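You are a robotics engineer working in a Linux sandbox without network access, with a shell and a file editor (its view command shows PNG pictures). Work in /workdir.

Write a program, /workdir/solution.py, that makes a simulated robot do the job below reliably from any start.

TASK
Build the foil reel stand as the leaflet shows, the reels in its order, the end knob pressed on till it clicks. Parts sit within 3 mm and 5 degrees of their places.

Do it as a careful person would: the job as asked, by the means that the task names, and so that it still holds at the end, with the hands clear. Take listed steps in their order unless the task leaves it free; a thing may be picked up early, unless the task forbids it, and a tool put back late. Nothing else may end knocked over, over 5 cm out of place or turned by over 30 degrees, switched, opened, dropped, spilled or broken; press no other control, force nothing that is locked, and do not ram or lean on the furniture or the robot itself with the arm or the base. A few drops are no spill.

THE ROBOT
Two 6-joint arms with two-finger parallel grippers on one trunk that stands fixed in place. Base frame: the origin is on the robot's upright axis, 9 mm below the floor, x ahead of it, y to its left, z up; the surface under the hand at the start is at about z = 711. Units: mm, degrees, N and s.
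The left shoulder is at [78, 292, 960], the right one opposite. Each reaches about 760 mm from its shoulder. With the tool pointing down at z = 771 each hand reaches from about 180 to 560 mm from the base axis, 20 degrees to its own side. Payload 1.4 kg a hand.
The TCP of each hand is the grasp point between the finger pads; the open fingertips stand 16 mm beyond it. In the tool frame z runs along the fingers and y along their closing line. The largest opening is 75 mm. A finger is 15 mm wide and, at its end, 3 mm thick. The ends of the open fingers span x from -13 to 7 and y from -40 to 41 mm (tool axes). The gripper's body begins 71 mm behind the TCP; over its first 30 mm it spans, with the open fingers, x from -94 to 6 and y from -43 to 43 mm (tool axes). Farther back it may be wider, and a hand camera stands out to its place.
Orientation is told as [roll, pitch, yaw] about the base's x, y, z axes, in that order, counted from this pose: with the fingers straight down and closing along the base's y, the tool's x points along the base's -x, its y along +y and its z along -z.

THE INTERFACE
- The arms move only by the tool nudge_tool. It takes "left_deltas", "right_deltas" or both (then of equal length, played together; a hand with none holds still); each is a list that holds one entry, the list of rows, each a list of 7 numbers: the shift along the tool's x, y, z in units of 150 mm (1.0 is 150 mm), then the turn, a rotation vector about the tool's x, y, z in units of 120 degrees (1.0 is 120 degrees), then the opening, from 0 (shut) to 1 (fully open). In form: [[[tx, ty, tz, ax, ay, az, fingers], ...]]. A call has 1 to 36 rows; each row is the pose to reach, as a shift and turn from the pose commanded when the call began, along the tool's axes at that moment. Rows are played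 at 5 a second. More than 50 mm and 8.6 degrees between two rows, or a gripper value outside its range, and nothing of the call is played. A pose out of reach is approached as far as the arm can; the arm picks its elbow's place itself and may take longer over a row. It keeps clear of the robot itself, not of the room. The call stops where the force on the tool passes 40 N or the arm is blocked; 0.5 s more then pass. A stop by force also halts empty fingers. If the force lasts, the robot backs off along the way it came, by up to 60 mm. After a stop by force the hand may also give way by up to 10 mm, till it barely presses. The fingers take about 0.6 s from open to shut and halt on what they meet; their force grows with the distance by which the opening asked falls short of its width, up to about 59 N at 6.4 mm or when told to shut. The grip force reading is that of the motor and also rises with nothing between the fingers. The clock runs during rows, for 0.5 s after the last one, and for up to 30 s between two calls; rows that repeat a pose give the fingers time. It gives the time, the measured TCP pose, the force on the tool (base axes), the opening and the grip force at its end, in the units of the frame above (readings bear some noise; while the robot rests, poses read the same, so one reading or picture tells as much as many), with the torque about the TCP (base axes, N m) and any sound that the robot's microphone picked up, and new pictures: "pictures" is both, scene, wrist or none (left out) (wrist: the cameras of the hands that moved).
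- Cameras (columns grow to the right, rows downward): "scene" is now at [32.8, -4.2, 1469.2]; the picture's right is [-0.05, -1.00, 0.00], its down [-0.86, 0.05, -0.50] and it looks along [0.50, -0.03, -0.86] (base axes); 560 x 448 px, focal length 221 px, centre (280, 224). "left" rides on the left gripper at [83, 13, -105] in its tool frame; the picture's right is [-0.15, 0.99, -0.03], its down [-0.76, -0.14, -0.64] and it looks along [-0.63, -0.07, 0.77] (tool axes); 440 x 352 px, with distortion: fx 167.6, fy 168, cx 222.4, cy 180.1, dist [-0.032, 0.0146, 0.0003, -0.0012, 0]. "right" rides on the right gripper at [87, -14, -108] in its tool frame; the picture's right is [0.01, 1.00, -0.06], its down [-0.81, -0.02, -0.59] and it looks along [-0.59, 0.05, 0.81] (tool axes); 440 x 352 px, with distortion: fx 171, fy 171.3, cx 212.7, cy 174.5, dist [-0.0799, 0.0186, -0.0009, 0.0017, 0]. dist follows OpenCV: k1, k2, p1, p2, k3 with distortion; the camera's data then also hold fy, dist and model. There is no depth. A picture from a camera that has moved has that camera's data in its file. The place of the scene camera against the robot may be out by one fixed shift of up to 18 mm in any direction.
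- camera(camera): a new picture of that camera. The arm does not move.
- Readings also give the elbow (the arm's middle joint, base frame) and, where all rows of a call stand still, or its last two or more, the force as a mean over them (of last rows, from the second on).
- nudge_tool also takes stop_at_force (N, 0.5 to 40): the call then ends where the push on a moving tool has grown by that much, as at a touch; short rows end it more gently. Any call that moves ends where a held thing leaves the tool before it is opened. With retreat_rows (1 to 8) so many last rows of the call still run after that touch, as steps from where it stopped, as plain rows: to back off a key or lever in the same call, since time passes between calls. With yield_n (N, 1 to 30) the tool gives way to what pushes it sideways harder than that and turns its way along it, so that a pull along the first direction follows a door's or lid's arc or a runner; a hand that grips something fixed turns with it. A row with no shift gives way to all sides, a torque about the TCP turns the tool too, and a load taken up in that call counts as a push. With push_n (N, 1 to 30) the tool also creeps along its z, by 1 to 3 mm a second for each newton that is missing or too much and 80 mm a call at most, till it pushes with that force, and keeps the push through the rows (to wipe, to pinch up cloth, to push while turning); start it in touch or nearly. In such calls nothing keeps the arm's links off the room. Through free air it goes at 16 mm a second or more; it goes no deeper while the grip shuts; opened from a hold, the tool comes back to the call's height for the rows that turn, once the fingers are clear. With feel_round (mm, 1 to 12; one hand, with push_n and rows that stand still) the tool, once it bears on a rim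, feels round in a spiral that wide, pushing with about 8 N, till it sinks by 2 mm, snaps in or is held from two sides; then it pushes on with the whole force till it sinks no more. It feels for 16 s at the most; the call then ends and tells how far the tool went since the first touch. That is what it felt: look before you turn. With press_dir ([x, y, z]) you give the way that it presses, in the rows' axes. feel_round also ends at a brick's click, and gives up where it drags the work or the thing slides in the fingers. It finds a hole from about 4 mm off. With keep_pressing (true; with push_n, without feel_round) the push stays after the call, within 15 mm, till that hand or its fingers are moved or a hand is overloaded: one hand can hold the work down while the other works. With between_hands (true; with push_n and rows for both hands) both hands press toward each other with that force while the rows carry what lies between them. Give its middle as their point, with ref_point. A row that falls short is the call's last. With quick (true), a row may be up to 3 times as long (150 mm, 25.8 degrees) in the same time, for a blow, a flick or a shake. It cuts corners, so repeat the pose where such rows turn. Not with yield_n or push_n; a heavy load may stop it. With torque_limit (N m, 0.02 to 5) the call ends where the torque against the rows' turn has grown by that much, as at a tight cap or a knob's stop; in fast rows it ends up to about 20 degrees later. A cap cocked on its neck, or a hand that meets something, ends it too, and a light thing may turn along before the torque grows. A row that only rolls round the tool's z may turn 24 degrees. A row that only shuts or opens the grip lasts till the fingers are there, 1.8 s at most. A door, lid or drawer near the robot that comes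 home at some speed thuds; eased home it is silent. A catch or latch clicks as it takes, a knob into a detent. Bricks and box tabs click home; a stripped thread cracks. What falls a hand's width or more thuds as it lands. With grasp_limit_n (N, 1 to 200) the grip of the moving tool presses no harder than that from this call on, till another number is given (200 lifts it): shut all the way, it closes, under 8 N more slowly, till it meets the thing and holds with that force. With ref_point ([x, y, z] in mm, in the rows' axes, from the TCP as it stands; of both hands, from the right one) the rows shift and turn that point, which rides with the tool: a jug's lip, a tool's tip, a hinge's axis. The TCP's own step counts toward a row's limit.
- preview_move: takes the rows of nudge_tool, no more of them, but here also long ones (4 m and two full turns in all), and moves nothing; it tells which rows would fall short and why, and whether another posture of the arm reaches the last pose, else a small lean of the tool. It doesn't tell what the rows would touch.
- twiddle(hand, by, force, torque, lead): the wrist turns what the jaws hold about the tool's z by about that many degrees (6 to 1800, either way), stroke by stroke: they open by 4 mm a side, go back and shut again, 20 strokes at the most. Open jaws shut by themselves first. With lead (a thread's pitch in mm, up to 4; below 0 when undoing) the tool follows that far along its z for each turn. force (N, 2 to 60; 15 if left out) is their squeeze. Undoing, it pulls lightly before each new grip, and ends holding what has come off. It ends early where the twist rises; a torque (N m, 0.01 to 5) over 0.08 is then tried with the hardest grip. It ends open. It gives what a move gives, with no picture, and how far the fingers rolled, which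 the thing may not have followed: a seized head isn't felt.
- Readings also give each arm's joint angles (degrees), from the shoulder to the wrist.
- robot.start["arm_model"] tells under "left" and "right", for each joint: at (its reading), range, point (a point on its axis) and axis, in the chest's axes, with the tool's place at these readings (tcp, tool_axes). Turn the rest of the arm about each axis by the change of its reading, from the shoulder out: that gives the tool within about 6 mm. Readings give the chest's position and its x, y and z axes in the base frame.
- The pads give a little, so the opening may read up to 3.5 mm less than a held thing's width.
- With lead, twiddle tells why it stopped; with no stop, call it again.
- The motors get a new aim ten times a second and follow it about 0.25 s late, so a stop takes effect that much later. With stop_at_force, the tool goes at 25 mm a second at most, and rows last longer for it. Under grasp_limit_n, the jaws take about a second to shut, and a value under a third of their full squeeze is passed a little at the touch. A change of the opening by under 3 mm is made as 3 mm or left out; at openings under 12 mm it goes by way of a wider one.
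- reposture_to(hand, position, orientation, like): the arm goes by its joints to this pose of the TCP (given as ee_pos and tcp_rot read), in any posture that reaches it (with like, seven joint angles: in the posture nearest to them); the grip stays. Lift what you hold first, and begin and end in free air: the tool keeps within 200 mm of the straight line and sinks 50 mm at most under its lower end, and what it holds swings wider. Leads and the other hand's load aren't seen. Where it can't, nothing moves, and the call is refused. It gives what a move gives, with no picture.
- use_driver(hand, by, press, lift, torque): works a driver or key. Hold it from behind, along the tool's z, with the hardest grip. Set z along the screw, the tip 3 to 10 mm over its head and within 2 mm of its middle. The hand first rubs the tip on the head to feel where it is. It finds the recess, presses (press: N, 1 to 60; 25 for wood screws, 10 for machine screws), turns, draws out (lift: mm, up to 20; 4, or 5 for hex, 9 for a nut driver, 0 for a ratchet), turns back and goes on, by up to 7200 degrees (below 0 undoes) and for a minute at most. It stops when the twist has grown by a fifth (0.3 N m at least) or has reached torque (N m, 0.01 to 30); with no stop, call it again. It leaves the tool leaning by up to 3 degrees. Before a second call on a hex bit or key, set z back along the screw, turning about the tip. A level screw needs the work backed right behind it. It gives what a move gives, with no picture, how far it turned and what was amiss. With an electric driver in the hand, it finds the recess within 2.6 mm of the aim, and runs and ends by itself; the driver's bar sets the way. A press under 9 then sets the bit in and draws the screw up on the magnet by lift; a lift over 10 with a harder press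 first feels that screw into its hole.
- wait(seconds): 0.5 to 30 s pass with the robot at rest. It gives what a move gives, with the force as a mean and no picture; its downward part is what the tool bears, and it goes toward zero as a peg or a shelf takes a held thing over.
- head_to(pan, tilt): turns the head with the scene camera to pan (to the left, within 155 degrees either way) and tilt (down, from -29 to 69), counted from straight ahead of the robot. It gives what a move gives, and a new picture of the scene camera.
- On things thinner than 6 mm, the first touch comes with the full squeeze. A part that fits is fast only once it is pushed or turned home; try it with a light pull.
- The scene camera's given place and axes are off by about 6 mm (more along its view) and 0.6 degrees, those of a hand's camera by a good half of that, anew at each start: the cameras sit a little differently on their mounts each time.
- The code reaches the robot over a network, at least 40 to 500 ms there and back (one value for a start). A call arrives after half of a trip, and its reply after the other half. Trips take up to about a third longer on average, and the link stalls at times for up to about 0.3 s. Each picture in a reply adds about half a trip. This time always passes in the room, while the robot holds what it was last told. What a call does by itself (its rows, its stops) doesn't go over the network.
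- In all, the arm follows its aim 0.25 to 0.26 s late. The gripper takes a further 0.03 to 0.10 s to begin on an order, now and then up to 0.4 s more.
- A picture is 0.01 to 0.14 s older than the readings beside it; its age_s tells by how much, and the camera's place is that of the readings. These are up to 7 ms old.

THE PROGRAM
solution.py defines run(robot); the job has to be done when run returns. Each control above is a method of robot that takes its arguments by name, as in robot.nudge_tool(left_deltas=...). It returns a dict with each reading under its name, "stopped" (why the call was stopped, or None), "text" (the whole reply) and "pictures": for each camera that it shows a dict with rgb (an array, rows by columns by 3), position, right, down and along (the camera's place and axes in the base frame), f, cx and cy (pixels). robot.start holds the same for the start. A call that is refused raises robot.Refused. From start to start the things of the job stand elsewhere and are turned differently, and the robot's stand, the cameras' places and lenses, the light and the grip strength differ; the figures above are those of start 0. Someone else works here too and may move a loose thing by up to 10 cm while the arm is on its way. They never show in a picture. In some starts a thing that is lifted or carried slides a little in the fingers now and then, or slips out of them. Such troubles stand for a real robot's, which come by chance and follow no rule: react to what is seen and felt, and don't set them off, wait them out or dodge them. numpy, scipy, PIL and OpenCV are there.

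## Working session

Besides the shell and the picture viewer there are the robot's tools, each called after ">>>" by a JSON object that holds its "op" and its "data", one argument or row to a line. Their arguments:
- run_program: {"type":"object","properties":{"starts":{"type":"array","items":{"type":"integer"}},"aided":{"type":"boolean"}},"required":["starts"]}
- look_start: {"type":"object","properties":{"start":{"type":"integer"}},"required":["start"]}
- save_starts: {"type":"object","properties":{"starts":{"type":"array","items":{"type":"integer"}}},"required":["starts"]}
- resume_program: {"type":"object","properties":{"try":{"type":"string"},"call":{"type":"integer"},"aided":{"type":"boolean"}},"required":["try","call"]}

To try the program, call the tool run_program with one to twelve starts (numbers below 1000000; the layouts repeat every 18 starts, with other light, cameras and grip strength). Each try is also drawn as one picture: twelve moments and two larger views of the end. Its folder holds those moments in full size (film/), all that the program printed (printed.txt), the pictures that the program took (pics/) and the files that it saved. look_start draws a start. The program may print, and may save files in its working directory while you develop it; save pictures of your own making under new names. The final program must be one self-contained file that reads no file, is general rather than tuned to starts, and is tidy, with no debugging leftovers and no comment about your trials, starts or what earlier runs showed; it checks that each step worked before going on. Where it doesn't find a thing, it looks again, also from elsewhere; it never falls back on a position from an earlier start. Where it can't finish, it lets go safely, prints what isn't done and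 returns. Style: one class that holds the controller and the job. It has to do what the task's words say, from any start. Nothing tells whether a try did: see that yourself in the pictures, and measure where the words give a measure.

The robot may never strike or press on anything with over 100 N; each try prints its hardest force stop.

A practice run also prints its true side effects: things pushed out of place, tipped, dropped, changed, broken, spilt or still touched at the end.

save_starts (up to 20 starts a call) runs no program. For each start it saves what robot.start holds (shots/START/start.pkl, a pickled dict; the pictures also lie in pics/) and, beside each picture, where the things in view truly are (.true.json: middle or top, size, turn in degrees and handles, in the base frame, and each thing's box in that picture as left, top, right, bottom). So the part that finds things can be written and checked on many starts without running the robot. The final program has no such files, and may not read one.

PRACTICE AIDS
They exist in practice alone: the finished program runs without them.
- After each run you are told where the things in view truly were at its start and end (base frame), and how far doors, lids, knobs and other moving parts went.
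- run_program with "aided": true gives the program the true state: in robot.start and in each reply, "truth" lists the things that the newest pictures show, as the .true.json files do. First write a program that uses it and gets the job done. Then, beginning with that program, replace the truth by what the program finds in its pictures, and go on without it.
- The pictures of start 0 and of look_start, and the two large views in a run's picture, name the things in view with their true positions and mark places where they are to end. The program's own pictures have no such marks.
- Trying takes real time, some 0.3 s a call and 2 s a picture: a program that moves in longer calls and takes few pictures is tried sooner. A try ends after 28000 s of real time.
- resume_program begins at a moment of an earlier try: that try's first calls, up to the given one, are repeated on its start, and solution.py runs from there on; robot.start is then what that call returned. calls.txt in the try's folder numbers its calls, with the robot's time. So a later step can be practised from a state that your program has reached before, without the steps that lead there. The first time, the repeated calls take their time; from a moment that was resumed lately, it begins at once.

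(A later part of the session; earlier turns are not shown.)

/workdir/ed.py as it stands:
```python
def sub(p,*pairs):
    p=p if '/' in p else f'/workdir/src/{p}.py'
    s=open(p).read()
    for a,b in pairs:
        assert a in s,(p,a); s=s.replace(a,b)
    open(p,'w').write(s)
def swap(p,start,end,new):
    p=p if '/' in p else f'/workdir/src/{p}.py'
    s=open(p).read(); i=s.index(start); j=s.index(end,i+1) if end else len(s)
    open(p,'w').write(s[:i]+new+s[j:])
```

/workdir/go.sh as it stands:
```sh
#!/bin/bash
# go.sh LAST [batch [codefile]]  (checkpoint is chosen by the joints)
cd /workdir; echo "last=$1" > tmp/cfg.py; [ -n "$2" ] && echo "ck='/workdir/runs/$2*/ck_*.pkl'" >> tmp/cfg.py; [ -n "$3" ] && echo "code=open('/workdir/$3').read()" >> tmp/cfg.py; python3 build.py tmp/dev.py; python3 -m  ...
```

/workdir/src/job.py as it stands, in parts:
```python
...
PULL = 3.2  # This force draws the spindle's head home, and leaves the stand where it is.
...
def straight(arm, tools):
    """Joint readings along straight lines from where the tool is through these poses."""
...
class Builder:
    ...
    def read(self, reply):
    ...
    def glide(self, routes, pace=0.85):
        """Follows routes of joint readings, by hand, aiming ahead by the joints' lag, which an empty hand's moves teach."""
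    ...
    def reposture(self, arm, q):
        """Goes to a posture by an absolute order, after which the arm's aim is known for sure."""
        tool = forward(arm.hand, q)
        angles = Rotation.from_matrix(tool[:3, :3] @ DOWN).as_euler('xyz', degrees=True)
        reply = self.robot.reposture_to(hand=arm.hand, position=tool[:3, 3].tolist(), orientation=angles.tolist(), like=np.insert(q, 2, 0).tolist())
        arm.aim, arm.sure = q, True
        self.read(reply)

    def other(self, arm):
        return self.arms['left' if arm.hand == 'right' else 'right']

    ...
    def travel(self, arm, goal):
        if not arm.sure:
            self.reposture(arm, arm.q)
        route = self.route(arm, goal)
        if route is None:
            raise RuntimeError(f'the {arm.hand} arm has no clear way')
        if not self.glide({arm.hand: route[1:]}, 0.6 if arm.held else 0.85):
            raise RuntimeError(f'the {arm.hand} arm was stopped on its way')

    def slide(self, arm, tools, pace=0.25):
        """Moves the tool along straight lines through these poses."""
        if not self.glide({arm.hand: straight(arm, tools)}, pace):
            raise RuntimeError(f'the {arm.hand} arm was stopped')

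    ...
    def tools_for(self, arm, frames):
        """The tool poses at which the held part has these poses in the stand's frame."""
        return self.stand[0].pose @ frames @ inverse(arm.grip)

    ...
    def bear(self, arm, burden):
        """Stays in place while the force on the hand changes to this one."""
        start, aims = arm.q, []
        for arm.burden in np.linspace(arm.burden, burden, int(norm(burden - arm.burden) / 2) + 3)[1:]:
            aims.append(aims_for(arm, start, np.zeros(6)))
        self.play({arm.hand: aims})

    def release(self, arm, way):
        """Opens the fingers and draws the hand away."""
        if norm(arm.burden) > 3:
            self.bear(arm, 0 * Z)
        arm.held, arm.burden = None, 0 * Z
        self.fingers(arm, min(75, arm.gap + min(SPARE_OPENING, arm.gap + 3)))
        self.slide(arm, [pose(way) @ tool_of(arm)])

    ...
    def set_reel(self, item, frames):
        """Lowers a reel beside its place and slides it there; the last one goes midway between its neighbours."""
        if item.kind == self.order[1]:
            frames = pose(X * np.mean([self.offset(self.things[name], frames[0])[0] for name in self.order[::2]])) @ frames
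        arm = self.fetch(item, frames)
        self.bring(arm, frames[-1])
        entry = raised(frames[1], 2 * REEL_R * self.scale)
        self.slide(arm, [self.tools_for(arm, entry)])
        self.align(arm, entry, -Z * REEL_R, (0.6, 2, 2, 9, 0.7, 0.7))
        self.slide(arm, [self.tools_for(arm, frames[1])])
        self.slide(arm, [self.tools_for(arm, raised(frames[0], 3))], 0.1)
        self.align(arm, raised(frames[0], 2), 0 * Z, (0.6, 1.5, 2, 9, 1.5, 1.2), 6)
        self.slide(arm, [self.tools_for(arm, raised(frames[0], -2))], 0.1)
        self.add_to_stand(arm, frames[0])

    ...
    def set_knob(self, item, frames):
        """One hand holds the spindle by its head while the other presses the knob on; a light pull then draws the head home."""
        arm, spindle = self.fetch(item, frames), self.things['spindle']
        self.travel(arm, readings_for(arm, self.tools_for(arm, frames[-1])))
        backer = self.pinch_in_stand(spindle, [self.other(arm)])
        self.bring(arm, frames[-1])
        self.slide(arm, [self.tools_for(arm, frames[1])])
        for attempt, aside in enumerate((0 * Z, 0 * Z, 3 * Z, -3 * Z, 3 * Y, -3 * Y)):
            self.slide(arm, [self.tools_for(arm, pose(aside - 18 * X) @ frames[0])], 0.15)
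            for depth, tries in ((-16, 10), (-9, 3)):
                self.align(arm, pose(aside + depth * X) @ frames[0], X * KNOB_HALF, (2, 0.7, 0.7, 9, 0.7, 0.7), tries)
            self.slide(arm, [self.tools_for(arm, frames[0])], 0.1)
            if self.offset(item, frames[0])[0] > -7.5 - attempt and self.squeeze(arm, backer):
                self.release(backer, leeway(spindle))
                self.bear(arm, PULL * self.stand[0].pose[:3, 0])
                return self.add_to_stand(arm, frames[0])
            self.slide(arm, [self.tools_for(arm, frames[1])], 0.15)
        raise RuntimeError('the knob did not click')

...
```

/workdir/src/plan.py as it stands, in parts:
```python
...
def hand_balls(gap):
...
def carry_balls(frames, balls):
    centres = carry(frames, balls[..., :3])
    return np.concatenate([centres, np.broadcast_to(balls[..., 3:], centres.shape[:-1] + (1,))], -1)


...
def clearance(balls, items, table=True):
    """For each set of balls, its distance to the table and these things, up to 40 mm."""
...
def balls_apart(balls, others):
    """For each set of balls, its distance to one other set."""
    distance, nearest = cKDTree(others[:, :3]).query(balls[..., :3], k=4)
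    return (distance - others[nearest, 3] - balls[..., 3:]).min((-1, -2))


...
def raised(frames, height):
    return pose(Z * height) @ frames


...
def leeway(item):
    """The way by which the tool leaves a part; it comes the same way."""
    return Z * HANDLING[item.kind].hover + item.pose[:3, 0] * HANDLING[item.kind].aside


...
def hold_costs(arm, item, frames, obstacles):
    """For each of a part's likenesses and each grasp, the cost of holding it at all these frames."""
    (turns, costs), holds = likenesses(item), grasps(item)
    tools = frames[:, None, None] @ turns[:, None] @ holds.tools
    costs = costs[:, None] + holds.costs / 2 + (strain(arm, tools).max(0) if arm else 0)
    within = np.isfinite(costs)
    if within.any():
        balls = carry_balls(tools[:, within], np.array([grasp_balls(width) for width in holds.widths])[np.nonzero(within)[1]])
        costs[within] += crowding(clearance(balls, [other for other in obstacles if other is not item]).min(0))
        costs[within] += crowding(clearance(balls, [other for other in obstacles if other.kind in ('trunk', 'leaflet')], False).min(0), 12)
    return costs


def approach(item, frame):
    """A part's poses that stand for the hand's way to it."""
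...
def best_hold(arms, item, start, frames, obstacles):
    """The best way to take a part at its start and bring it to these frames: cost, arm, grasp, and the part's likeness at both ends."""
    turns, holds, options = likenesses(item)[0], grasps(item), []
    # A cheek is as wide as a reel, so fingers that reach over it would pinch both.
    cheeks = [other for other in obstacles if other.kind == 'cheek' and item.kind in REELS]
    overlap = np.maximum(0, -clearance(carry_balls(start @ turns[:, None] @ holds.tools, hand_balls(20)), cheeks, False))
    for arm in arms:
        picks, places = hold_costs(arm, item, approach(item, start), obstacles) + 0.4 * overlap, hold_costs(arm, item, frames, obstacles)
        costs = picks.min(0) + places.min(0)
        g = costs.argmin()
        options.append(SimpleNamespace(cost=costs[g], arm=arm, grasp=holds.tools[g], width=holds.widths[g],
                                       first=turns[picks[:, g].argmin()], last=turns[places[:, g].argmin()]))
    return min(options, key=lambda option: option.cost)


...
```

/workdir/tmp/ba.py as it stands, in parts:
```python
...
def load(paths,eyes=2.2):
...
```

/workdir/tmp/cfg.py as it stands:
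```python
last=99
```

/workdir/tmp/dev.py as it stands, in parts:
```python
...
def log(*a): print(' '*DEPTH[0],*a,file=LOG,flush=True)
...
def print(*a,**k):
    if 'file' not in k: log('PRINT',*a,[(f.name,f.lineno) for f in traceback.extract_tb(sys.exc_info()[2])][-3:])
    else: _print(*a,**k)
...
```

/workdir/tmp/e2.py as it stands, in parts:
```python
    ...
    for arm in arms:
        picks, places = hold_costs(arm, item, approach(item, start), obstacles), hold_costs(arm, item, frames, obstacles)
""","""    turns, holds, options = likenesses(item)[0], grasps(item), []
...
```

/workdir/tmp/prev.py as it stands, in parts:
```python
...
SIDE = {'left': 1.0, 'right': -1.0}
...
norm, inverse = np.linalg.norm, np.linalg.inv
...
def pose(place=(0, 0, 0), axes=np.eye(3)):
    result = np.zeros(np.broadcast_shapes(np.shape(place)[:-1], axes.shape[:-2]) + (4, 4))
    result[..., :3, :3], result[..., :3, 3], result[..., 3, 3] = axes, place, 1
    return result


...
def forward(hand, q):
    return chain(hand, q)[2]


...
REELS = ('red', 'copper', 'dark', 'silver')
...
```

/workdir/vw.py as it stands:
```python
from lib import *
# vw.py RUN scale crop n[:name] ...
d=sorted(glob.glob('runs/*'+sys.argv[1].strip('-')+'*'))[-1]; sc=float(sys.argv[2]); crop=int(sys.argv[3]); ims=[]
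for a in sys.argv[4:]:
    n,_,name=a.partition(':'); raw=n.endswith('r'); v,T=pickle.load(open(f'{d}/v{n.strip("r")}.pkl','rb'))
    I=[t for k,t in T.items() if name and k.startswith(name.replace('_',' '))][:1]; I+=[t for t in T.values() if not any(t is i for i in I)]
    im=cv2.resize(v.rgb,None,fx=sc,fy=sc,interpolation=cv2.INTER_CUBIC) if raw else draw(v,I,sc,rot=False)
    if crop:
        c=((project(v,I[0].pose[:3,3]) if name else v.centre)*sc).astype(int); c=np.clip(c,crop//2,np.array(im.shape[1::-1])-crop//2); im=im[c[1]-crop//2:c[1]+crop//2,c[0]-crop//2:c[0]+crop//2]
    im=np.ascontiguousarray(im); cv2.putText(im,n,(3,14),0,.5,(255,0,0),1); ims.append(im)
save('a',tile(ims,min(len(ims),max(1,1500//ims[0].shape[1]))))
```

View /workdir/tmp/a.png

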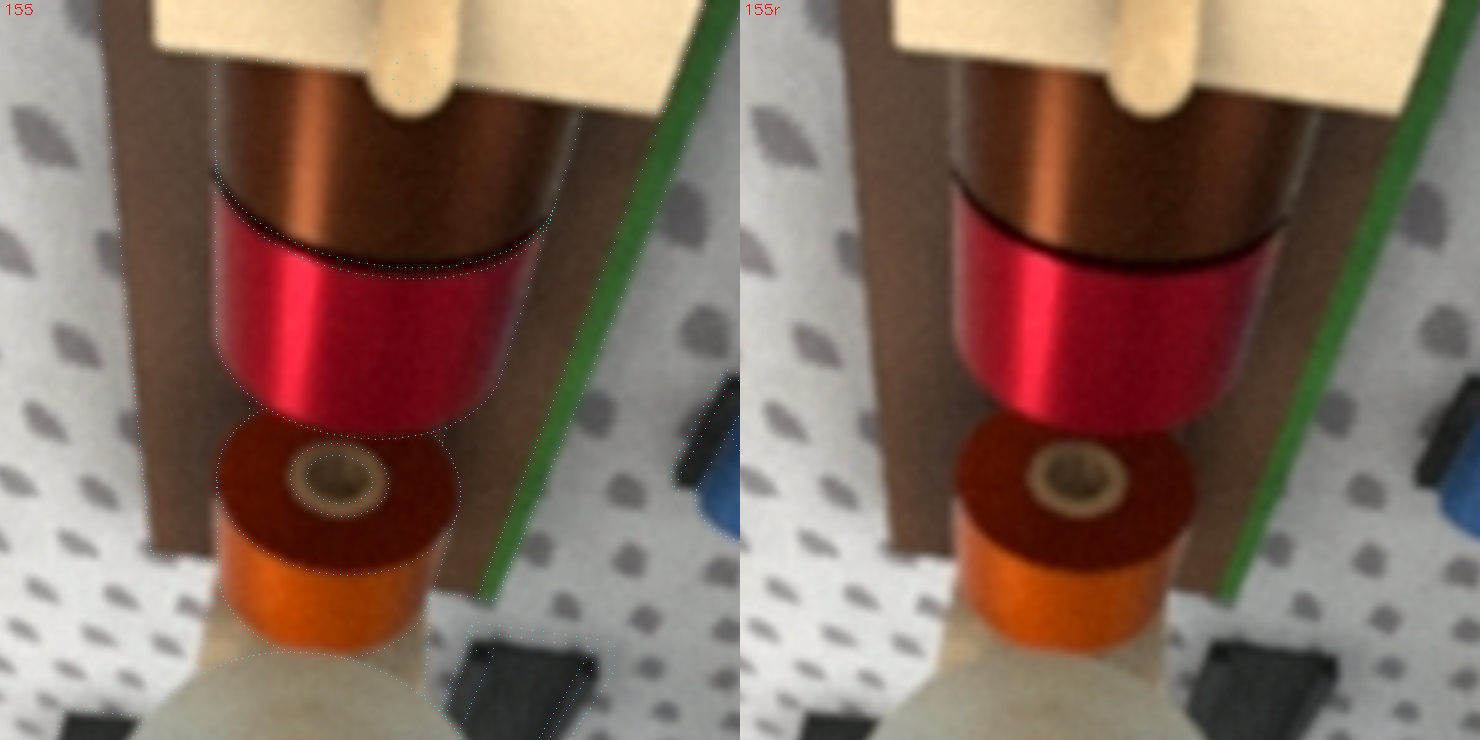

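```bash
cd /workdir && (./gg 047; ./gg 048) | cut -d'|' -f1,2; grep -h "for k, x, aside in" runs/036_start43/solution.py runs/037_start54/solution.py | cut -c90-; sed -n '/^ *31[5-9] /,/^ *334 /p' runs/048_start118/log.txt | sed 's/  */ /g' | cut -c1-130; sed -n '/^ *201 found/,$p' runs/048_start124/log.txt | grep -v "fit base\|CK\|settle" | sed 's/  */ /g' | cut -c1-110 | head -20;  sed -n '/^ *192 fit silver/,$p' runs/048_start130/log.txt | grep "found\|PRINT" | sed 's/  */ /g' | cut -c1-110 | head -20
```

```text
01: 0 -0.5 -1.6 | -2 -3.3 0.7 -1.3; 1.5 1 0.7 -0.8 
06: 2.3 0.8 0.2; -0.2 0.8 0.2 | -0.7 2.5 1.2 1.5; -0.7 -0.5 3 1.2; -0.7 -0.5 -1.8 1.5 
07: -2.6 -0.5 0.9; 0.5 -0.7 0.7 | -3.1 -4.8 4.1 1.7; 1.2 -0.2 -1.5 1.9 
08: 3 1.3 0.9; -0.2 0.5 1.2 | -0.7 -0.7 2 1.7 
09: 3.4 2.6 1.4; -0.9 -2.6 1.4; -0.9 0.2 0.9 | -1.4 1.2 2.4 2.6; -1.6 1.2 -0.2 -0.3 
10: -1.4 1 1.7 | -1.9 0.8 2.4 2.7; 0.8 1 -0.3 0.2 
11: -0.2 -0.7 -2.1; 0.3 -0.5 0.9 | 0 0 -0.5 1.9 
12: 
13: -1.4 1 -0.3 | -1.6 -0.7 2.6 1.2; -1.4 -0.7 -1.2 0.9 
14: 0 -1.2 -0.1 | -0.7 -1.9 0.5 1.2 
15: -1.9 3.2 1.6; 0.5 -0.7 0.2; -7.7 -0.5 -0.3; 0.3 -0.2 -1.5 | -1.2 -2.2 3.6 1.9; -1.7 2 1.2 1.7 
16: -1.4 2.7 0.9; -1.9 -0.7 0.7 | -0.7 0.7 0.7 2.2; -0.7 0.7 0.5 -0.5 
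17: 0 1.5 1.4 | -0.5 -1.2 3 2; -1 -1.7 -0.8 -0.8 
18: -0.9 -2.3 0.9; -0.9 0.2 0.9 | -1.4 2.1 1.6 2.3; -1.4 0.5 0.9 1.1 
19: 2.8 -1.2 -1.8; 0 -1 0.9 | 1 1 0.7 2.5; 0.5 1 1 -0.5 
20: -0.2 1 0.9 | -0.2 0.8 2.2 2.2; -0.2 0.8 -0.3 -0.5 
21: 1.5 0.3 1.7 | 1 1.2 1.7 2.9; 1 1 0 -0.3 
22: 0 1.2 -0.1 | 0 -0.5 2.7 1.2; 0 -0.5 -1.7 1.9 
23: -0.2 0.2 -0.1 | 0 0.3 2.6 0.9; -0.2 0.3 -0.7 0.7 
24: 5 0.8 0.4; 0.3 0.3 0.2 
25: 1 2.2 0.9; 0.5 -0.2 0.4 | 0.3 -0.7 0.7 1.6 
29: 0.8 -1.5 -1.8; 1 -0.5 1.2 | 0.5 0.3 -0.5 2.4; 0.8 0.5 -0.5 -0.5 
30: 2.8 2.5 1.2; 0 -1.2 0.7; -1.2 9 7.2; -2.5 -4.8 -5.8; -1.5 2.3 0.9; -2.7 1.3 1.2; -1 3.3 0.9; -0.7 -0.7 0.4 
33: -0.7 1.2 0.2 | -0.7 0.3 2.2 1.4; -0.7 0 -0.5 2.4; -0.7 0 -1 -0.8 
side in ((0, -48.5, 7), (3, 49.3, -7), (2, 17.5, -6), (1, -15.5, 0))]
side in ((0, -48.5, 7), (3, 49.3, -7), (2, 17.5, -6), (1, -15.5, 0))]
 201 found silver [ 437.8 -184.8 53. ] tilt 0 [([441.0, -181.0, 791.0], 36)]
 PRINT Trouble: the silver was not found [('recover', 1974), ('find_again', 2115), ('find_again', 1543)]
 201 recover
 227 found silver [ 437.8 -184.8 53. ] tilt 0 [([443.0, -182.0, 791.0], 36)]
 PRINT Trouble: the silver was not found [('recover', 1974), ('find_again', 2115), ('find_again', 1543)]
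 227 recover
 250 look right 9 [ 1.7 0.1 -2.2 0.4 -0.3 0.6]
 253 found silver [ 437.8 -184.8 53. ] tilt 0 [([443.0, -182.0, 791.0], 36)]
 PRINT Trouble: the silver was not found [('recover', 1974), ('find_again', 2115), ('find_again', 1543)]
 253 recover
 279 found silver [ 437.8 -184.8 53. ] tilt 0 [([443.0, -182.0, 791.0], 36)]
 PRINT Trouble: the silver was not found [('recover', 1974), ('find_again', 2115), ('find_again', 1543)]
 279 recover
 305 found silver [ 437.8 -184.8 53. ] tilt 0 [([443.0, -182.0, 791.0], 36)]
 PRINT Trouble: the silver was not found [('recover', 1974), ('find_again', 2115), ('find_again', 1543)]
 305 recover
 328 look right 10 [ 3.2 0.5 -2.1 0.5 -0.9 0.6]
 331 found silver [ 437.8 -184.8 53. ] tilt 0 [([443.0, -182.0, 791.0], 36)]
 PRINT Trouble: the silver was not found [('recover', 1974), ('find_again', 2115), ('find_again', 1543)]
 331 recover
 PRINT Trouble: the silver is not where it was [('set_part', 1999), ('set_reel', 1749), ('add_to_stand', 1704)
 201 found silver [ 422.3 -160.6 86.8] tilt 56 [([413.0, -161.0, 794.0], 35)]
 PRINT Trouble: the silver is not where it was [('fetch', 1647), ('lift', 1638), ('pinch', 1611)]
 352 found silver [ 422.3 -160.6 86.8] tilt 56 [([519.0, -206.0, 722.0], 180)]
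 PRINT Trouble: the silver was not found [('recover', 1974), ('find_again', 2115), ('find_again', 1543)]
 379 found silver [ 422.3 -160.6 86.8] tilt 56 [([519.0, -206.0, 722.0], 180)]
 PRINT Trouble: the silver was not found [('recover', 1974), ('find_again', 2115), ('find_again', 1543)]
 406 found silver [ 422.3 -160.6 86.8] tilt 56 [([519.0, -206.0, 722.0], 180)]
 PRINT Trouble: the silver was not found [('recover', 1974), ('find_again', 2115), ('find_again', 1543)]
 433 found silver [ 422.3 -160.6 86.8] tilt 56 [([519.0, -206.0, 722.0], 180)]
 PRINT Trouble: the silver was not found [('recover', 1974), ('find_again', 2115), ('find_again', 1543)]
 460 found silver [ 422.3 -160.6 86.8] tilt 56 [([519.0, -206.0, 722.0], 180)]
 PRINT Trouble: the silver was not found [('recover', 1974), ('find_again', 2115), ('find_again', 1543)]
 487 found silver [ 422.3 -160.6 86.8] tilt 56 [([519.0, -206.0, 722.0], 180)]
 PRINT Trouble: the silver was not found [('recover', 1974), ('find_again', 2115), ('find_again', 1543)]
 PRINT Not done. Not fitted: silver, spindle, knob, bar []
```

```bash
cd /workdir && grep -B14 -A16 "327 nudge" runs/048_start118/log.txt | sed 's/  */ /g' | cut -c1-120; ./gg 048 | cut -d'|' -f3
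```

```text
 293 settle [-1.4 -0.8 -1.2 0.2 0.3 -0.5] 1 ->0.5
 294 fingers left 0 23.0 59.7 [ 1.7 -0.1 0.5]
 295 slide [ 1.8 2.9 0.7 0.7 -0.4 0. ]
 298 fit base 0.97/231 [-0.1 -0.5 0.1 -0.1 -0. 0.2]
 301 settle [ 0.1 1.9 1.3 0.2 -0.4 0.3] 2 ->1.0
 302 fingers right 0 23.4 60.1 [-0.3 0.8 0. ]
 304 look left 43 [-2.7 -0. -1.5 0.1 0.6 0.3]
 304 fit knob 1.00/46 [-2.8 -0.3 -0.9 0. 0.4 0. ]
 304 fit base 0.85/177 0.87/179 [-0.7 0.5 0.3 -0.1 0. -0.4]
 306 slide [-0.3 3.9 1.7 1. 0. -0. ]
 310 settle [-4. -2.2 -1.7 -0. 1. 0. ] 4 ->1.4
 311 settle [-0.2 -8.6 -0.3 -0.7 -0.3 -0.3] 1 ->1.1
 312 slide [-4. -2.5 -3.3 -1.1 0.1 0.8]
 312 offset knob [-4. -2.5 -3.3 -1.1 0.1 0.8]
 !! 327 nudge_tool stopped in row 1 (left hand): the arm was blocked (arm near the other arm); the commanded pose is now
 328 slide [14.5 0.9 2.3 0.4 -1.8 -0.9]
 329 slide [ 5.5 -4.7 -2.8 -1.2 -1.1 -0.1]
 339 settle [ 4.8 3.4 2.8 1.1 -1.3 0.1] 10 ->7.9
 342 settle [ 0.2 6. -0.9 2.5 1. -0.2] 3 ->6.1
 343 slide [ 7.9 -2. 0.2 0.2 0.2 -0.6]
 343 offset knob [ 7.8 -2.1 0.2 0.2 0.2 -0.6]
 !! 348 nudge_tool None ['heard: snap']
 350 fingers right 38.4 38.4 0.1 [-4.9 8.9 -0.1]
 351 slide [-8.1 -7.1 -2.8 -0.4 1. 1.5]
 352 bear left [0. 0. 0.] [3.2 0. 0. ] [ 1.9 -0.8 0. ]
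 353 bear left [3.2 0. 0. ] [0. 0. 0.] [ 0.1 0. -0.2]
 354 fingers left 38.0 38.1 0.1 [ 1.7 -0.4 0.5]
 355 slide [12.1 0.1 -0.1 0.5 -1.3 -0.8]
 356 fit base 0.88/257 0.89/258 [ 0.3 -0.3 0.2 -0.1 0. -0. ]
 356 fit knob 1.00/51 [ 4.2 0.1 0.3 -0. 0. -0. ]
 356 offset knob [ 4.2 0.1 0.3 -0. 0. -0. ]
 -1.2 -3.2 -4.3 -6.3 0.8 0.3 -0.2 -0.8 -1 0.8 
 1.2 -0.2 -1.2 -2.6; -1.1 -0.5 -1.4 0 3.7 -1.1 -0.7 -1.4 -0.3 3.5 -1.8 -2.1 -2.8 -2.1 2.0 -1.8 -2.3 -3.1 -2.4 2.1 -1.4 -2.3 -3.1 -2.4 2.1 -0.7 0.7 1.6 1.1 1.7 
 -2 -3.7 -3.8 -6.3 0.5 0.5 -0.5 -0.3 0.5 1.1 
 -2.2 -4.3 -5.8 -7.3 0.1 1 1.8 0.5 1 0.2 1 -0.2 0.7 0.7 
 -2.4 -2.7 -3.5 -6; 0.5 0 0 0.5 
 -2.7 -4.7 -6.2 -7.7 0.7 1.8 2 0.5 0.9 -0.1 0.3 0.3 -0.8 0.7 0.1 
 -3.1 -4.1 -5.6 -7; 1.7 1 1 0.4; 1.5 1.5 1 0.4 
24: 5 0.8 0.4; 0.3 0.3 0.2 
 -1.6 -3.1 -4.1 -5.6 0.6 0.3 -0.2 0 -0.3 2.0 0 -0.5 0.7 -1 0.6 
 -0.2 -2.2 -2.5 -5.3 0.1 0.8 0.3 -1 -1.3 0.1 
30: 2.8 2.5 1.2; 0 -1.2 0.7; -1.2 9 7.2; -2.5 -4.8 -5.8; -1.5 2.3 0.9; -2.7 1.3 1.2; -1 3.3 0.9; -0.7 -0.7 0.4 
 -0.2 -2.2 -2.7 -4.2 0.3 0.3 0 -1.2 -1 
```

```bash
cd /workdir && cat > tmp/sq.py <<'E'
from lib import *
import re
rows=[]
for d in sorted(glob.glob('runs/03[5-9]*')+glob.glob('runs/04*')+glob.glob('runs/05*')):
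    if not os.path.exists(d+'/rec.pkl') or d[5:8]<sys.argv[1]: continue
    L=open(d+'/log.txt').read(); R={r['n']:r for r in pickle.load(open(d+'/rec.pkl','rb'))}
    for a,off,b,what in re.findall(r'(\d+) offset knob \[(.*)\]\n *!! (\d+) (.*)',L):
        r=R[int(b)-('snap' not in what)]; T={h:forward(h,r[h][0]) for h in SIDE}
        ap=balls_apart(carry_balls(T['left'],hand_balls(24))[None],carry_balls(T['right'],hand_balls(24)))[0]
        rows.append((2*(int(b)-int(a)),d.split('start')[1],'' if 'snap' in what else 'BLOCK','f%d/%d'%(norm(r['left'][3]),norm(r['right'][3])),'ap%d'%ap,np.array(off.split(),float)[:3].round().astype(int)))
rows.sort(key=lambda r:r[0]); print([r[0] for r in rows])
for r in rows[-22:]: print(*r,end=' | ')
E
./py tmp/sq.py 035;  cat > tmp/c118.py <<'E'
from lib import *
R=pickle.load(open('runs/048_start118/rec.pkl','rb'))
for r in R:
    if 312<=r['n']<=327 and r['n']%2==0 or 343<=r['n']<=348: print(r['n'],*[np.r_[forward(h,r[h][1])[:3,3],r[h][3]].round().astype(int) for h in SIDE],*[(r[h][0]-r[h][1]).round().astype(int) for h in SIDE])
E
./py tmp/c118.py
```

```text
[10, 14, 18, 18, 18, 18, 18, 18, 20, 20, 20, 20, 20, 20, 20, 20, 20, 22, 22, 22, 22, 24, 30]
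14 109  f12/13 ap5 [-2  0 -1] | 18 107  f16/16 ap0 [0 1 0] | 18 116  f16/17 ap-24 [-2 -1 -1] | 18 117  f17/18 ap0 [-1  0  0] | 18 120  f16/16 ap-9 [-4  1 -1] | 18 122  f18/17 ap0 [0 1 1] | 18 123  f18/17 ap-6 [0 0 0] | 20 72  f19/19 ap-7 [-2  0 -1] | 20 106  f18/17 ap24 [-2 -1  0] | 20 110  f18/19 ap-18 [0 1 0] | 20 113  f19/20 ap-14 [-1  1  0] | 20 115  f18/18 ap-26 [-1  1  0] | 20 119  f19/20 ap-5 [0 0 0] | 20 121  f18/20 ap-8 [-1  1  0] | 20 125  f17/17 ap-2 [ 0 -1  0] | 20 129  f19/19 ap-8 [ 0 -1  0] | 22 108  f21/20 ap12 [ 1  1 -1] | 22 111  f21/23 ap-14 [-1  2  0] | 22 114  f22/21 ap-10 [-1  1 -1] | 22 133  f22/21 ap-28 [-1  0  0] | 24 101  f20/23 ap-4 [-3  0  1] | 30 118 BLOCK f26/26 ap-33 [-4 -2 -3] | 312 [555 155 770   3   3   0] [546 -39 760  -1  -2   0] [ 1 -1  1 -2 -2  1] [0 0 0 0 0 0]
314 [555 154 770   0   4  -1] [546 -38 760  -1  -4   1] [ 2  0  0  0 -4  0] [ 2  0 -1 -2 -3  0]
316 [555 153 770   1   8   1] [546 -38 760  -1  -8   0] [ 3  0  0 -1 -8  0] [ 3 -1 -1 -4 -7  0]
318 [555 153 770   0  12  -1] [545 -38 760  -1 -12   0] [  5   0  -1  -1 -12  -1] [  5  -1  -1  -6 -10   0]
320 [555 152 770  -2  15   0] [545 -37 760   1 -16   0] [  7   0  -1  -1 -16  -1] [  6  -1  -2  -8 -14   0]
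322 [556 151 770   0  20  -1] [545 -37 760  -1 -20   0] [  8   0  -1  -1 -20  -1] [  8  -1  -2 -10 -17   0]
324 [556 151 769   0  23   0] [545 -37 760  -1 -24   0] [ 10   0  -1  -1 -24  -1] [ 10  -2  -3 -12 -21   0]
326 [557 150 770   2  27   0] [545 -36 760  -1 -27   0] [ 11   0  -1  -1 -28  -2] [ 11  -2  -3 -13 -24  -1]
343 [554 143 773  -6   2   1] [544 -32 761   1   0  -1] [ 0  2 -2  3  1  0] [0 0 0 0 0 0]
344 [555 145 773   2   4  -1] [545 -35 761   1  -3  -1] [ 1  0  0  0 -2 -1] [ 1  0  0 -1 -2  0]
345 [556 144 773   1   7   0] [545 -34 761   2  -6  -1] [ 2  0  0  0 -4 -1] [ 2 -1 -1 -2 -3  0]
346 [556 143 773   1   9  -1] [544 -34 760   1  -9   1] [ 3  0  0 -1 -6 -1] [ 3 -1 -1 -3 -5  0]
347 [556 143 773   3  11   0] [544 -34 761   1 -11   0] [ 4  0  0 -1 -8 -1] [ 4 -1 -1 -4 -7  0]
348 [556 142 773   0  13   1] [544 -34 761   2 -13  -2] [  4   0   0  -1 -10  -1] [ 4 -1 -1 -5 -9  0]
```

```bash
cd /workdir && cat > tmp/c118.py <<'E'
from lib import *
R=pickle.load(open('runs/048_start118/rec.pkl','rb'))
for r in R:
    if r['n'] in (302,306,310,311,312,326,327,328,329,339,342,343,348,349,350): print(r['n'],*[np.r_[forward(h,r[h][1])[:3,3],r[h][3]].round().astype(int) for h in SIDE])
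E
./py tmp/c118.py; grep "offset spindle" runs/048_start118/log.txt | sed -n '15,22p' | sed 's/  */ /g'; ./py vw.py 048_start118 3 700 304:knob 298:spindle
```

```text
302 [557 184 806   1   2   2] [546 -38 760   0  -1   1]
306 [562 169 775   1   1   0] [546 -38 760  -1  -1  -1]
310 [558 169 773   2   0  -1] [546 -38 760   0  -1   0]
311 [558 161 773   0   2  -1] [546 -39 760  -1   0  -1]
312 [555 155 770   3   3   0] [546 -39 760  -1  -2   0]
326 [557 150 770   2  27   0] [545 -36 760  -1 -27   0]
327 [554 152 770   2   2   0] [545 -36 761   0  -2   2]
328 [558 165 775  -5   0   1] [546 -37 760   1  -1   0]
329 [553 164 770   5   0  -2] [545 -36 760   1  -1   0]
339 [557 154 774   0  -1  -1] [544 -33 761   2   0  -2]
342 [556 152 775   1   0   0] [544 -33 761   1  -1  -1]
343 [554 143 773  -6   2   1] [544 -32 761   1   0  -1]
348 [556 142 773   0  13   1] [544 -34 761   2 -13  -2]
349 [556 143 774   3   4   1] [545 -35 761   1  -3  -2]
350 [556 143 774   4   4   3] [540 -26 761   2  -2  -1]
 262 offset spindle [105.4 0.4 -0.1 -0.6 0.1 -0.1]
 263 offset spindle [ 4.1 0.7 0.7 0.1 -0.3 -0.3]
 263 offset spindle [96.5 0.7 0.7 0.1 -0.3 -0.3]
 264 offset spindle [ 3.3 0.6 -0.7 -0.1 0.2 -0.3]
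 264 offset spindle [86.8 0.6 -0.7 -0.1 0.2 -0.3]
 265 offset spindle [ 5. 0.4 0.4 -0.2 -0. -0.2]
 265 offset spindle [78.8 0.4 0.4 -0.2 -0. -0.2]
 266 offset spindle [ 4.1 0.3 0.1 -0.2 -0. -0.3]
```

View /workdir/tmp/a.png

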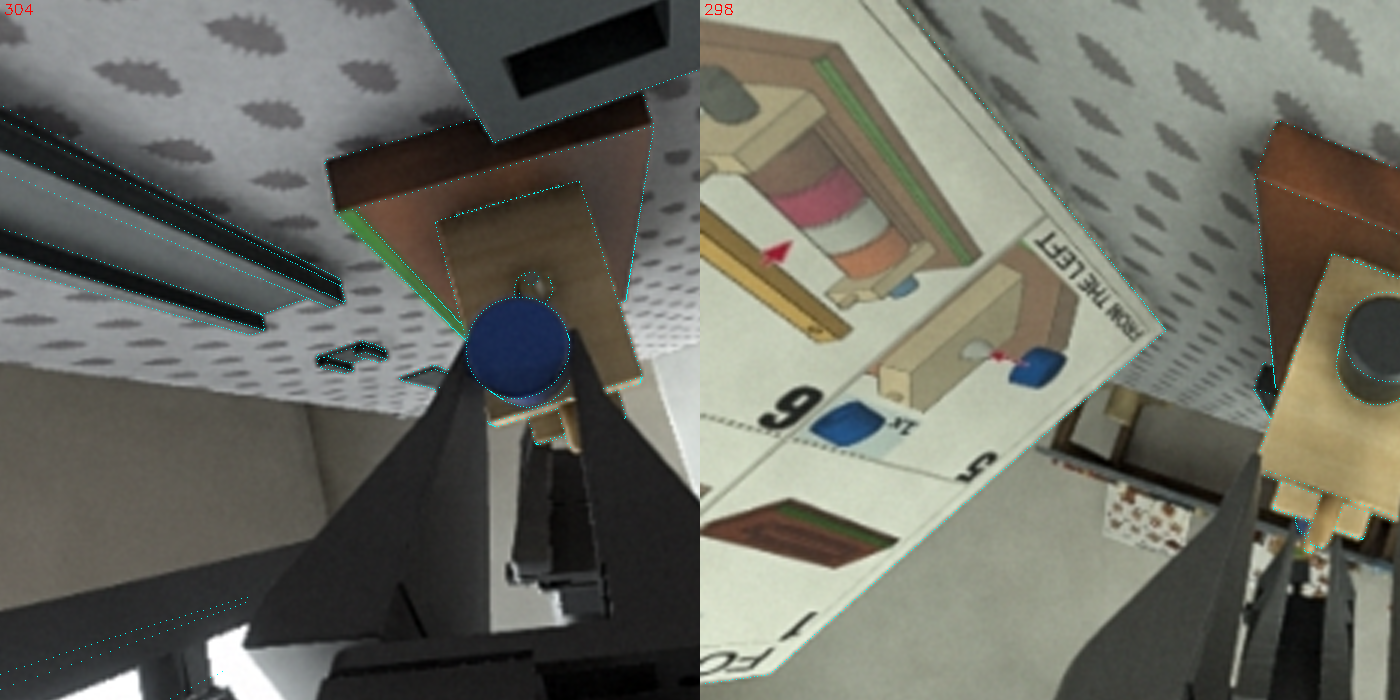

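```bash
cd /workdir && cat > tmp/sq.py <<'E'
from lib import *
import re
for d in sorted(glob.glob('runs/'+sys.argv[1]+'*')):
    L=open(d+'/log.txt').read(); R={r['n']:r for r in pickle.load(open(d+'/rec.pkl','rb'))}
    for a,off,b,what in re.findall(r'(\d+) offset knob \[(.*)\]\n *!! (\d+) (.*)',L):
        D=lambda n:norm(forward('left',R[n]['left'][1])[:3,3]-forward('right',R[n]['right'][1])[:3,3]); a,b=int(a),int(b)
        sp=re.findall(r'offset spindle \[ *(\S+)',L[:L.index(' knob t')])[-2:]
        print(d[-3:],sp,np.array(off.split(),float)[:3].round().astype(int),*['%d'%round(D(a)-D(n)) for n in range(a+1,b+2)])
E
./py tmp/sq.py 048; ./py tmp/sq.py 047 | head -6
```

```text
117 ['-0.6', '0.5'] [-1  0  0] 2 1 1 1 1 0 0 0 1 1
118 ['1.4', '7.2'] [-4 -2 -3] 0 1 1 2 2 3 3 4 4 5 5 6 7 7 6 -8
118 ['1.4', '7.2'] [ 8 -2  0] -5 -3 -2 -2 -1 -3
119 ['-0.7', '5.2'] [0 0 0] 0 0 5 5 6 6 6 6 6 7 6
120 ['-0.2', '0.4'] [-4  1 -1] 3 4 4 4 5 5 5 5 6 5
121 ['-1.1', '1.1'] [-1  1  0] 1 3 3 4 4 5 5 6 6 7 3
122 ['-0.3', '0.8'] [0 1 1] 0 1 1 1 1 1 1 1 2 2
123 ['3.6', '0.8'] [0 0 0] 3 4 4 4 4 4 4 5 6 3
125 ['-0.3', '5.5'] [ 0 -1  0] 1 2 6 7 7 7 8 8 8 9 10
129 ['-2.6', '-0.5'] [ 0 -1  0] 1 1 1 1 1 1 1 1 1 1 3
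133 ['-0.3', '-0.6'] [-1  0  0] 1 3 3 4 3 4 4 4 4 4 5 2
101 ['-0.4', '0.6'] [-3  0  1] 2 3 3 4 4 4 5 5 5 5 6 7 4
106 ['2.6', '3.7'] [-2 -1  0] 1 1 6 5 5 6 6 6 6 7 8
107 ['3.1', '5.6'] [0 1 0] 1 1 5 6 6 6 6 6 8 9
108 ['-1.8', '1.5'] [ 1  1 -1] 1 1 2 2 2 3 3 4 4 4 6 4
109 ['-3.', '1.3'] [-2  0 -1] 3 3 3 3 3 3 3 4
110 ['-3.1', '1.3'] [0 1 0] 2 3 3 3 3 3 3 3 3 4 7
```

```bash
cd /workdir && cat > tmp/e4.py <<'E'
from ed import *
sub('plan',
("""    # A cheek is as wide as a reel, so fingers that reach over it would pinch both.
    cheeks = [other for other in obstacles if other.kind == 'cheek' and item.kind in REELS]
    overlap = np.maximum(0, -clearance(carry_balls(start @ turns[:, None] @ holds.tools, hand_balls(20)), cheeks, False))
""",""),
("obstacles) + 0.4 * overlap, hold_costs","obstacles), hold_costs"),
("""False).min(0), 12)
""","""False).min(0), 12)
        # A cheek is as wide as a reel, so fingers that reach over it would pinch both.
        cheeks = [other for other in obstacles if other.kind == 'cheek' and item.kind in REELS]
        costs[within] -= 0.3 * np.minimum(0, clearance(carry_balls(tools[0, within], hand_balls(20)), cheeks, False))
"""),
("((0, -48.5, 7), (3, 49.3, -7), (2, 17.5, -6), (1, -15.5, 0))","((0, -50.3, 8), (3, 50.3, -8), (2, 20, -9), (1, -15, 0))"),
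)
sub('job',
("""        self.slide(arm, [self.tools_for(arm, frames[1])])
        self.slide(arm, [self.tools_for(arm, raised(frames[0], 3))], 0.1)
""","""        self.slide(arm, [self.tools_for(arm, frames[1]), self.tools_for(arm, raised(frames[0], 3))], 0.08)
"""),
("""                self.bear(arm, PULL * self.stand[0].pose[:3, 0])
                self.release(arm, leeway(self.things['knob']))""","""                self.bear(arm, (1 + slack) * PULL * self.stand[0].pose[:3, 0])
                self.release(arm, leeway(self.things['knob']))"""),
("""        if not self.glide({arm.hand: straight(arm, tools)}, pace):""","""        if not arm.sure:
            self.reposture(arm, arm.q)
        if not self.glide({arm.hand: straight(arm, tools)}, pace):"""),
)
E
PYTHONPATH=. python3 tmp/e4.py; sed -n 33,37p runs/048_start130/calls.txt; cat dry.sh; ./go.sh 99
```

```text
33 91.1 s nudge_tool
34 99.9 s nudge_tool
35 101.2 s nudge_tool
36 103.6 s nudge_tool
37 104.6 s reposture_to
cd /workdir; (./py tmp/dry.py 9 0 1 2 3 4 5 6 7 8 > tmp/o1 2>&1 &  ./py tmp/dry.py 9 9 10 11 12 13 14 15 16 17 > tmp/o2 2>&1; wait); cat tmp/o1 tmp/o2 | sed -E 's/ (cop|dar|red|sil):([lr])-?[0-9]+/ \2/g'
2148 lines
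```

>>> {"op": "run_program", "data": {
  "starts": [124,130,118,126,127,128,131,132],
  "aided": true
}}

```text
start 124: the program ran to its end; ended at 1033 s after 433 calls; force stops 0; side effects: none; picture: runs/049_start124/film.png
truly, at the start (base frame, mm): reel stand base middle [484.0, -262.0, 720.0], turned 160.0 degrees; stand cheek middle [558.0, 112.0, 764.0], turned -99.0 degrees; stand cheek middle [547.0, 43.0, 764.0], turned -99.0 degrees; copper foil reel middle [391.0, 51.0, 739.0], turned -109.0 degrees; silver foil reel middle [410.0, 174.0, 739.0], turned 143.0 degrees; red foil reel middle [382.0, -10.0, 739.0], turned -109.0 degrees; dark foil reel middle [401.0, 112.0, 739.0], turned -109.0 degrees; steel spindle middle [301.0, -338.0, 726.0], turned -9.0 degrees; top bar middle [265.0, -217.0, 714.0], turned 80.0 degrees; blue end knob middle [332.0, -136.0, 722.0], turned 81.0 degrees
truly, at the end (base frame, mm): reel stand base middle [474.0, -120.0, 720.0], turned -100.0 degrees; stand cheek middle [486.0, -48.0, 764.0], turned -100.0 degrees; stand cheek middle [461.0, -192.0, 764.0], turned -100.0 degrees; copper foil reel middle [483.0, -71.0, 757.0], turned -10.0 degrees; silver foil reel middle [664.0, -104.0, 733.0], turned 169.0 degrees; red foil reel middle [471.0, -138.0, 757.0], turned -10.0 degrees; dark foil reel middle [465.0, -169.0, 757.0], turned 170.0 degrees; steel spindle middle [301.0, -338.0, 726.0], turned -9.0 degrees; top bar middle [265.0, -217.0, 714.0], turned 80.0 degrees; blue end knob middle [332.0, -136.0, 722.0], turned 81.0 degrees

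start 130: the program ran to its end; ended at 760 s after 382 calls; force stops 0; side effects: none; picture: runs/049_start130/film.png
truly, at the start (base frame, mm): reel stand base middle [445.0, -272.0, 722.0], turned 103.0 degrees; stand cheek middle [513.0, 100.0, 767.0], turned -101.0 degrees; stand cheek middle [500.0, 31.0, 767.0], turned -101.0 degrees; copper foil reel middle [344.0, 45.0, 741.0], turned 71.0 degrees; silver foil reel middle [368.0, 167.0, 741.0], turned -104.0 degrees; red foil reel middle [333.0, -16.0, 741.0], turned 102.0 degrees; dark foil reel middle [356.0, 106.0, 741.0], turned 71.0 degrees; steel spindle middle [239.0, -340.0, 728.0], turned -11.0 degrees; top bar middle [285.0, -296.0, 716.0], turned -99.0 degrees; blue end knob middle [278.0, -140.0, 724.0], turned 159.0 degrees; leaflet middle [711.0, -241.0, 841.0], turned -109.0 degrees
truly, at the end (base frame, mm): reel stand base middle [427.0, -121.0, 722.0], turned -100.0 degrees; stand cheek middle [440.0, -49.0, 767.0], turned -100.0 degrees; stand cheek middle [414.0, -191.0, 767.0], turned -100.0 degrees; copper foil reel middle [436.0, -74.0, 760.0], turned -11.0 degrees; silver foil reel middle [430.0, -104.0, 760.0], turned 169.0 degrees; red foil reel middle [424.0, -135.0, 760.0], turned 169.0 degrees; dark foil reel middle [418.0, -167.0, 760.0], turned 169.0 degrees; steel spindle middle [426.0, -125.0, 762.0], turned -11.0 degrees; top bar middle [281.0, -296.0, 720.0], turned -100.0 degrees; blue end knob middle [444.0, -28.0, 762.0], turned -8.0 degrees

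start 118: the program ran to its end; ended at 938 s after 494 calls; force stops 0; side effects: none; picture: runs/049_start118/film.png
truly, at the start (base frame, mm): reel stand base middle [610.0, -89.0, 716.0], turned 98.0 degrees; stand cheek middle [584.0, 259.0, 758.0], turned -85.0 degrees; stand cheek middle [589.0, 195.0, 758.0], turned -85.0 degrees; copper foil reel middle [437.0, 163.0, 734.0], turned 165.0 degrees; silver foil reel middle [426.0, 287.0, 734.0], turned 164.0 degrees; red foil reel middle [442.0, 101.0, 734.0], turned 79.0 degrees; dark foil reel middle [431.0, 225.0, 734.0], turned 165.0 degrees; steel spindle middle [441.0, -235.0, 721.0], turned 4.0 degrees; top bar middle [508.0, -253.0, 710.0], turned 98.0 degrees; blue end knob middle [423.0, -33.0, 718.0], turned -85.0 degrees
truly, at the end (base frame, mm): reel stand base middle [550.0, 52.0, 716.0], turned -91.0 degrees; stand cheek middle [551.0, 120.0, 758.0], turned -91.0 degrees; stand cheek middle [549.0, -15.0, 758.0], turned -91.0 degrees; copper foil reel middle [551.0, 96.0, 752.0], turned -1.0 degrees; silver foil reel middle [550.0, 66.0, 752.0], turned -1.0 degrees; red foil reel middle [550.0, 38.0, 752.0], turned -1.0 degrees; dark foil reel middle [549.0, 8.0, 752.0], turned 179.0 degrees; steel spindle middle [550.0, 47.0, 753.0], turned 179.0 degrees; top bar middle [549.0, 52.0, 801.0], turned 89.0 degrees; blue end knob middle [552.0, 140.0, 753.0], turned 179.0 degrees

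start 126: the program ran to its end; ended at 792 s after 396 calls; force stops 0; side effects: none; picture: runs/049_start126/film.png
truly, at the start (base frame, mm): reel stand base middle [538.0, -98.0, 726.0], turned -148.0 degrees; stand cheek middle [590.0, 173.0, 770.0], turned -101.0 degrees; stand cheek middle [577.0, 105.0, 770.0], turned -101.0 degrees; copper foil reel middle [421.0, 119.0, 745.0], turned -68.0 degrees; silver foil reel middle [446.0, 241.0, 745.0], turned 78.0 degrees; red foil reel middle [409.0, 58.0, 745.0], turned -70.0 degrees; dark foil reel middle [434.0, 180.0, 745.0], turned -70.0 degrees; steel spindle middle [314.0, -265.0, 731.0], turned 171.0 degrees; top bar middle [514.0, -317.0, 720.0], turned -2.0 degrees; blue end knob middle [354.0, -65.0, 728.0], turned 79.0 degrees; leaflet middle [787.0, -88.0, 833.0], turned -112.0 degrees
truly, at the end (base frame, mm): reel stand base middle [488.0, -39.0, 726.0], turned -111.0 degrees; stand cheek middle [513.0, 29.0, 770.0], turned -110.0 degrees; stand cheek middle [463.0, -106.0, 770.0], turned -111.0 degrees; copper foil reel middle [504.0, 5.0, 764.0], turned -21.0 degrees; silver foil reel middle [492.0, -25.0, 764.0], turned -21.0 degrees; red foil reel middle [482.0, -54.0, 764.0], turned 159.0 degrees; dark foil reel middle [471.0, -83.0, 764.0], turned -20.0 degrees; steel spindle middle [486.0, -43.0, 765.0], turned 161.0 degrees; top bar middle [488.0, -39.0, 816.0], turned 70.0 degrees; blue end knob middle [520.0, 49.0, 765.0], turned 160.0 degrees

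start 127: the program ran to its end; ended at 627 s after 354 calls; force stops 0; side effects: none; picture: runs/049_start127/film.png
truly, at the start (base frame, mm): reel stand base middle [360.0, -303.0, 725.0], turned -98.0 degrees; stand cheek middle [494.0, 63.0, 768.0], turned -101.0 degrees; stand cheek middle [482.0, -1.0, 768.0], turned -101.0 degrees; copper foil reel middle [326.0, 10.0, 744.0], turned 141.0 degrees; silver foil reel middle [350.0, 132.0, 744.0], turned -116.0 degrees; red foil reel middle [315.0, -51.0, 744.0], turned 77.0 degrees; dark foil reel middle [338.0, 71.0, 744.0], turned 141.0 degrees; steel spindle middle [222.0, -374.0, 731.0], turned -12.0 degrees; top bar middle [318.0, -507.0, 720.0], turned 155.0 degrees; blue end knob middle [260.0, -175.0, 727.0], turned -101.0 degrees; leaflet middle [670.0, -303.0, 846.0], turned -119.0 degrees
truly, at the end (base frame, mm): reel stand base middle [365.0, -299.0, 725.0], turned -98.0 degrees; stand cheek middle [374.0, -230.0, 768.0], turned -98.0 degrees; stand cheek middle [355.0, -366.0, 768.0], turned -98.0 degrees; copper foil reel middle [370.0, -255.0, 761.0], turned -8.0 degrees; silver foil reel middle [366.0, -283.0, 761.0], turned 172.0 degrees; red foil reel middle [362.0, -314.0, 761.0], turned 172.0 degrees; dark foil reel middle [358.0, -343.0, 761.0], turned -8.0 degrees; steel spindle middle [364.0, -303.0, 763.0], turned 176.0 degrees; top bar middle [363.0, -299.0, 812.0], turned -98.0 degrees; blue end knob middle [377.0, -210.0, 763.0], turned 171.0 degrees

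start 128: the program ran to its end; ended at 798 s after 416 calls; force stops 0; side effects: none; picture: runs/049_start128/film.png
truly, at the start (base frame, mm): reel stand base middle [575.0, -166.0, 710.0], turned 42.0 degrees; stand cheek middle [485.0, 249.0, 754.0], turned -76.0 degrees; stand cheek middle [501.0, 183.0, 754.0], turned -76.0 degrees; red foil reel middle [369.0, 70.0, 729.0], turned -88.0 degrees; silver foil reel middle [325.0, 251.0, 729.0], turned -99.0 degrees; copper foil reel middle [354.0, 130.0, 729.0], turned -88.0 degrees; dark foil reel middle [339.0, 190.0, 729.0], turned -88.0 degrees; steel spindle middle [418.0, -263.0, 716.0], turned -166.0 degrees; top bar middle [324.0, -92.0, 704.0], turned 114.0 degrees; blue end knob middle [370.0, -65.0, 712.0], turned 104.0 degrees
truly, at the end (base frame, mm): reel stand base middle [495.0, 1.0, 710.0], turned -90.0 degrees; stand cheek middle [495.0, 73.0, 754.0], turned -90.0 degrees; stand cheek middle [494.0, -70.0, 754.0], turned -90.0 degrees; red foil reel middle [494.0, 48.0, 747.0], turned 0.0 degrees; silver foil reel middle [494.0, 17.0, 747.0], turned 0.0 degrees; copper foil reel middle [494.0, -14.0, 747.0], turned 0.0 degrees; dark foil reel middle [494.0, -45.0, 747.0], turned -180.0 degrees; steel spindle middle [494.0, -3.0, 749.0], turned -177.0 degrees; top bar middle [495.0, 3.0, 800.0], turned 90.0 degrees; blue end knob middle [494.0, 94.0, 749.0], turned 11.0 degrees

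start 131: the program ran to its end; ended at 883 s after 476 calls; force stops 0; side effects: none; picture: runs/049_start131/film.png
truly, at the start (base frame, mm): reel stand base middle [569.0, -137.0, 713.0], turned 133.0 degrees; stand cheek middle [612.0, 159.0, 755.0], turned -95.0 degrees; stand cheek middle [606.0, 92.0, 755.0], turned -95.0 degrees; copper foil reel middle [450.0, 88.0, 731.0], turned 80.0 degrees; silver foil reel middle [461.0, 211.0, 731.0], turned 87.0 degrees; red foil reel middle [445.0, 26.0, 731.0], turned 80.0 degrees; dark foil reel middle [456.0, 150.0, 731.0], turned 80.0 degrees; steel spindle middle [386.0, -305.0, 718.0], turned -6.0 degrees; top bar middle [559.0, -340.0, 707.0], turned 160.0 degrees; blue end knob middle [403.0, -103.0, 714.0], turned -95.0 degrees
truly, at the end (base frame, mm): reel stand base middle [518.0, -73.0, 713.0], turned -109.0 degrees; stand cheek middle [541.0, -6.0, 755.0], turned -109.0 degrees; stand cheek middle [496.0, -138.0, 755.0], turned -109.0 degrees; copper foil reel middle [534.0, -29.0, 749.0], turned 162.0 degrees; silver foil reel middle [523.0, -58.0, 749.0], turned -18.0 degrees; red foil reel middle [514.0, -87.0, 749.0], turned 161.0 degrees; dark foil reel middle [504.0, -116.0, 749.0], turned -19.0 degrees; steel spindle middle [517.0, -77.0, 751.0], turned -19.0 degrees; top bar middle [517.0, -72.0, 800.0], turned -109.0 degrees; blue end knob middle [548.0, 14.0, 751.0], turned 161.0 degrees

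start 132: the program ran to its end; ended at 849 s after 435 calls; force stops 0; side effects: none; picture: runs/049_start132/film.png
truly, at the start (base frame, mm): reel stand base middle [543.0, -124.0, 709.0], turned -113.0 degrees; stand cheek middle [620.0, 148.0, 752.0], turned -102.0 degrees; stand cheek middle [607.0, 82.0, 752.0], turned -102.0 degrees; red foil reel middle [439.0, 36.0, 727.0], turned -113.0 degrees; silver foil reel middle [477.0, 218.0, 727.0], turned 74.0 degrees; copper foil reel middle [451.0, 97.0, 727.0], turned -113.0 degrees; dark foil reel middle [464.0, 158.0, 727.0], turned -113.0 degrees; steel spindle middle [341.0, -286.0, 714.0], turned 170.0 degrees; top bar middle [496.0, -393.0, 703.0], turned -157.0 degrees; blue end knob middle [382.0, -87.0, 711.0], turned -102.0 degrees; leaflet middle [765.0, -214.0, 820.0], turned -97.0 degrees
truly, at the end (base frame, mm): reel stand base middle [497.0, -77.0, 709.0], turned -119.0 degrees; stand cheek middle [532.0, -16.0, 752.0], turned -119.0 degrees; stand cheek middle [462.0, -138.0, 752.0], turned -120.0 degrees; red foil reel middle [519.0, -37.0, 746.0], turned -30.0 degrees; silver foil reel middle [504.0, -64.0, 746.0], turned -30.0 degrees; copper foil reel middle [489.0, -91.0, 746.0], turned 150.0 degrees; dark foil reel middle [474.0, -117.0, 746.0], turned -30.0 degrees; steel spindle middle [494.0, -81.0, 747.0], turned -105.0 degrees; top bar middle [497.0, -78.0, 797.0], turned -120.0 degrees; blue end knob middle [542.0, 2.0, 747.0], turned 150.0 degrees
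```

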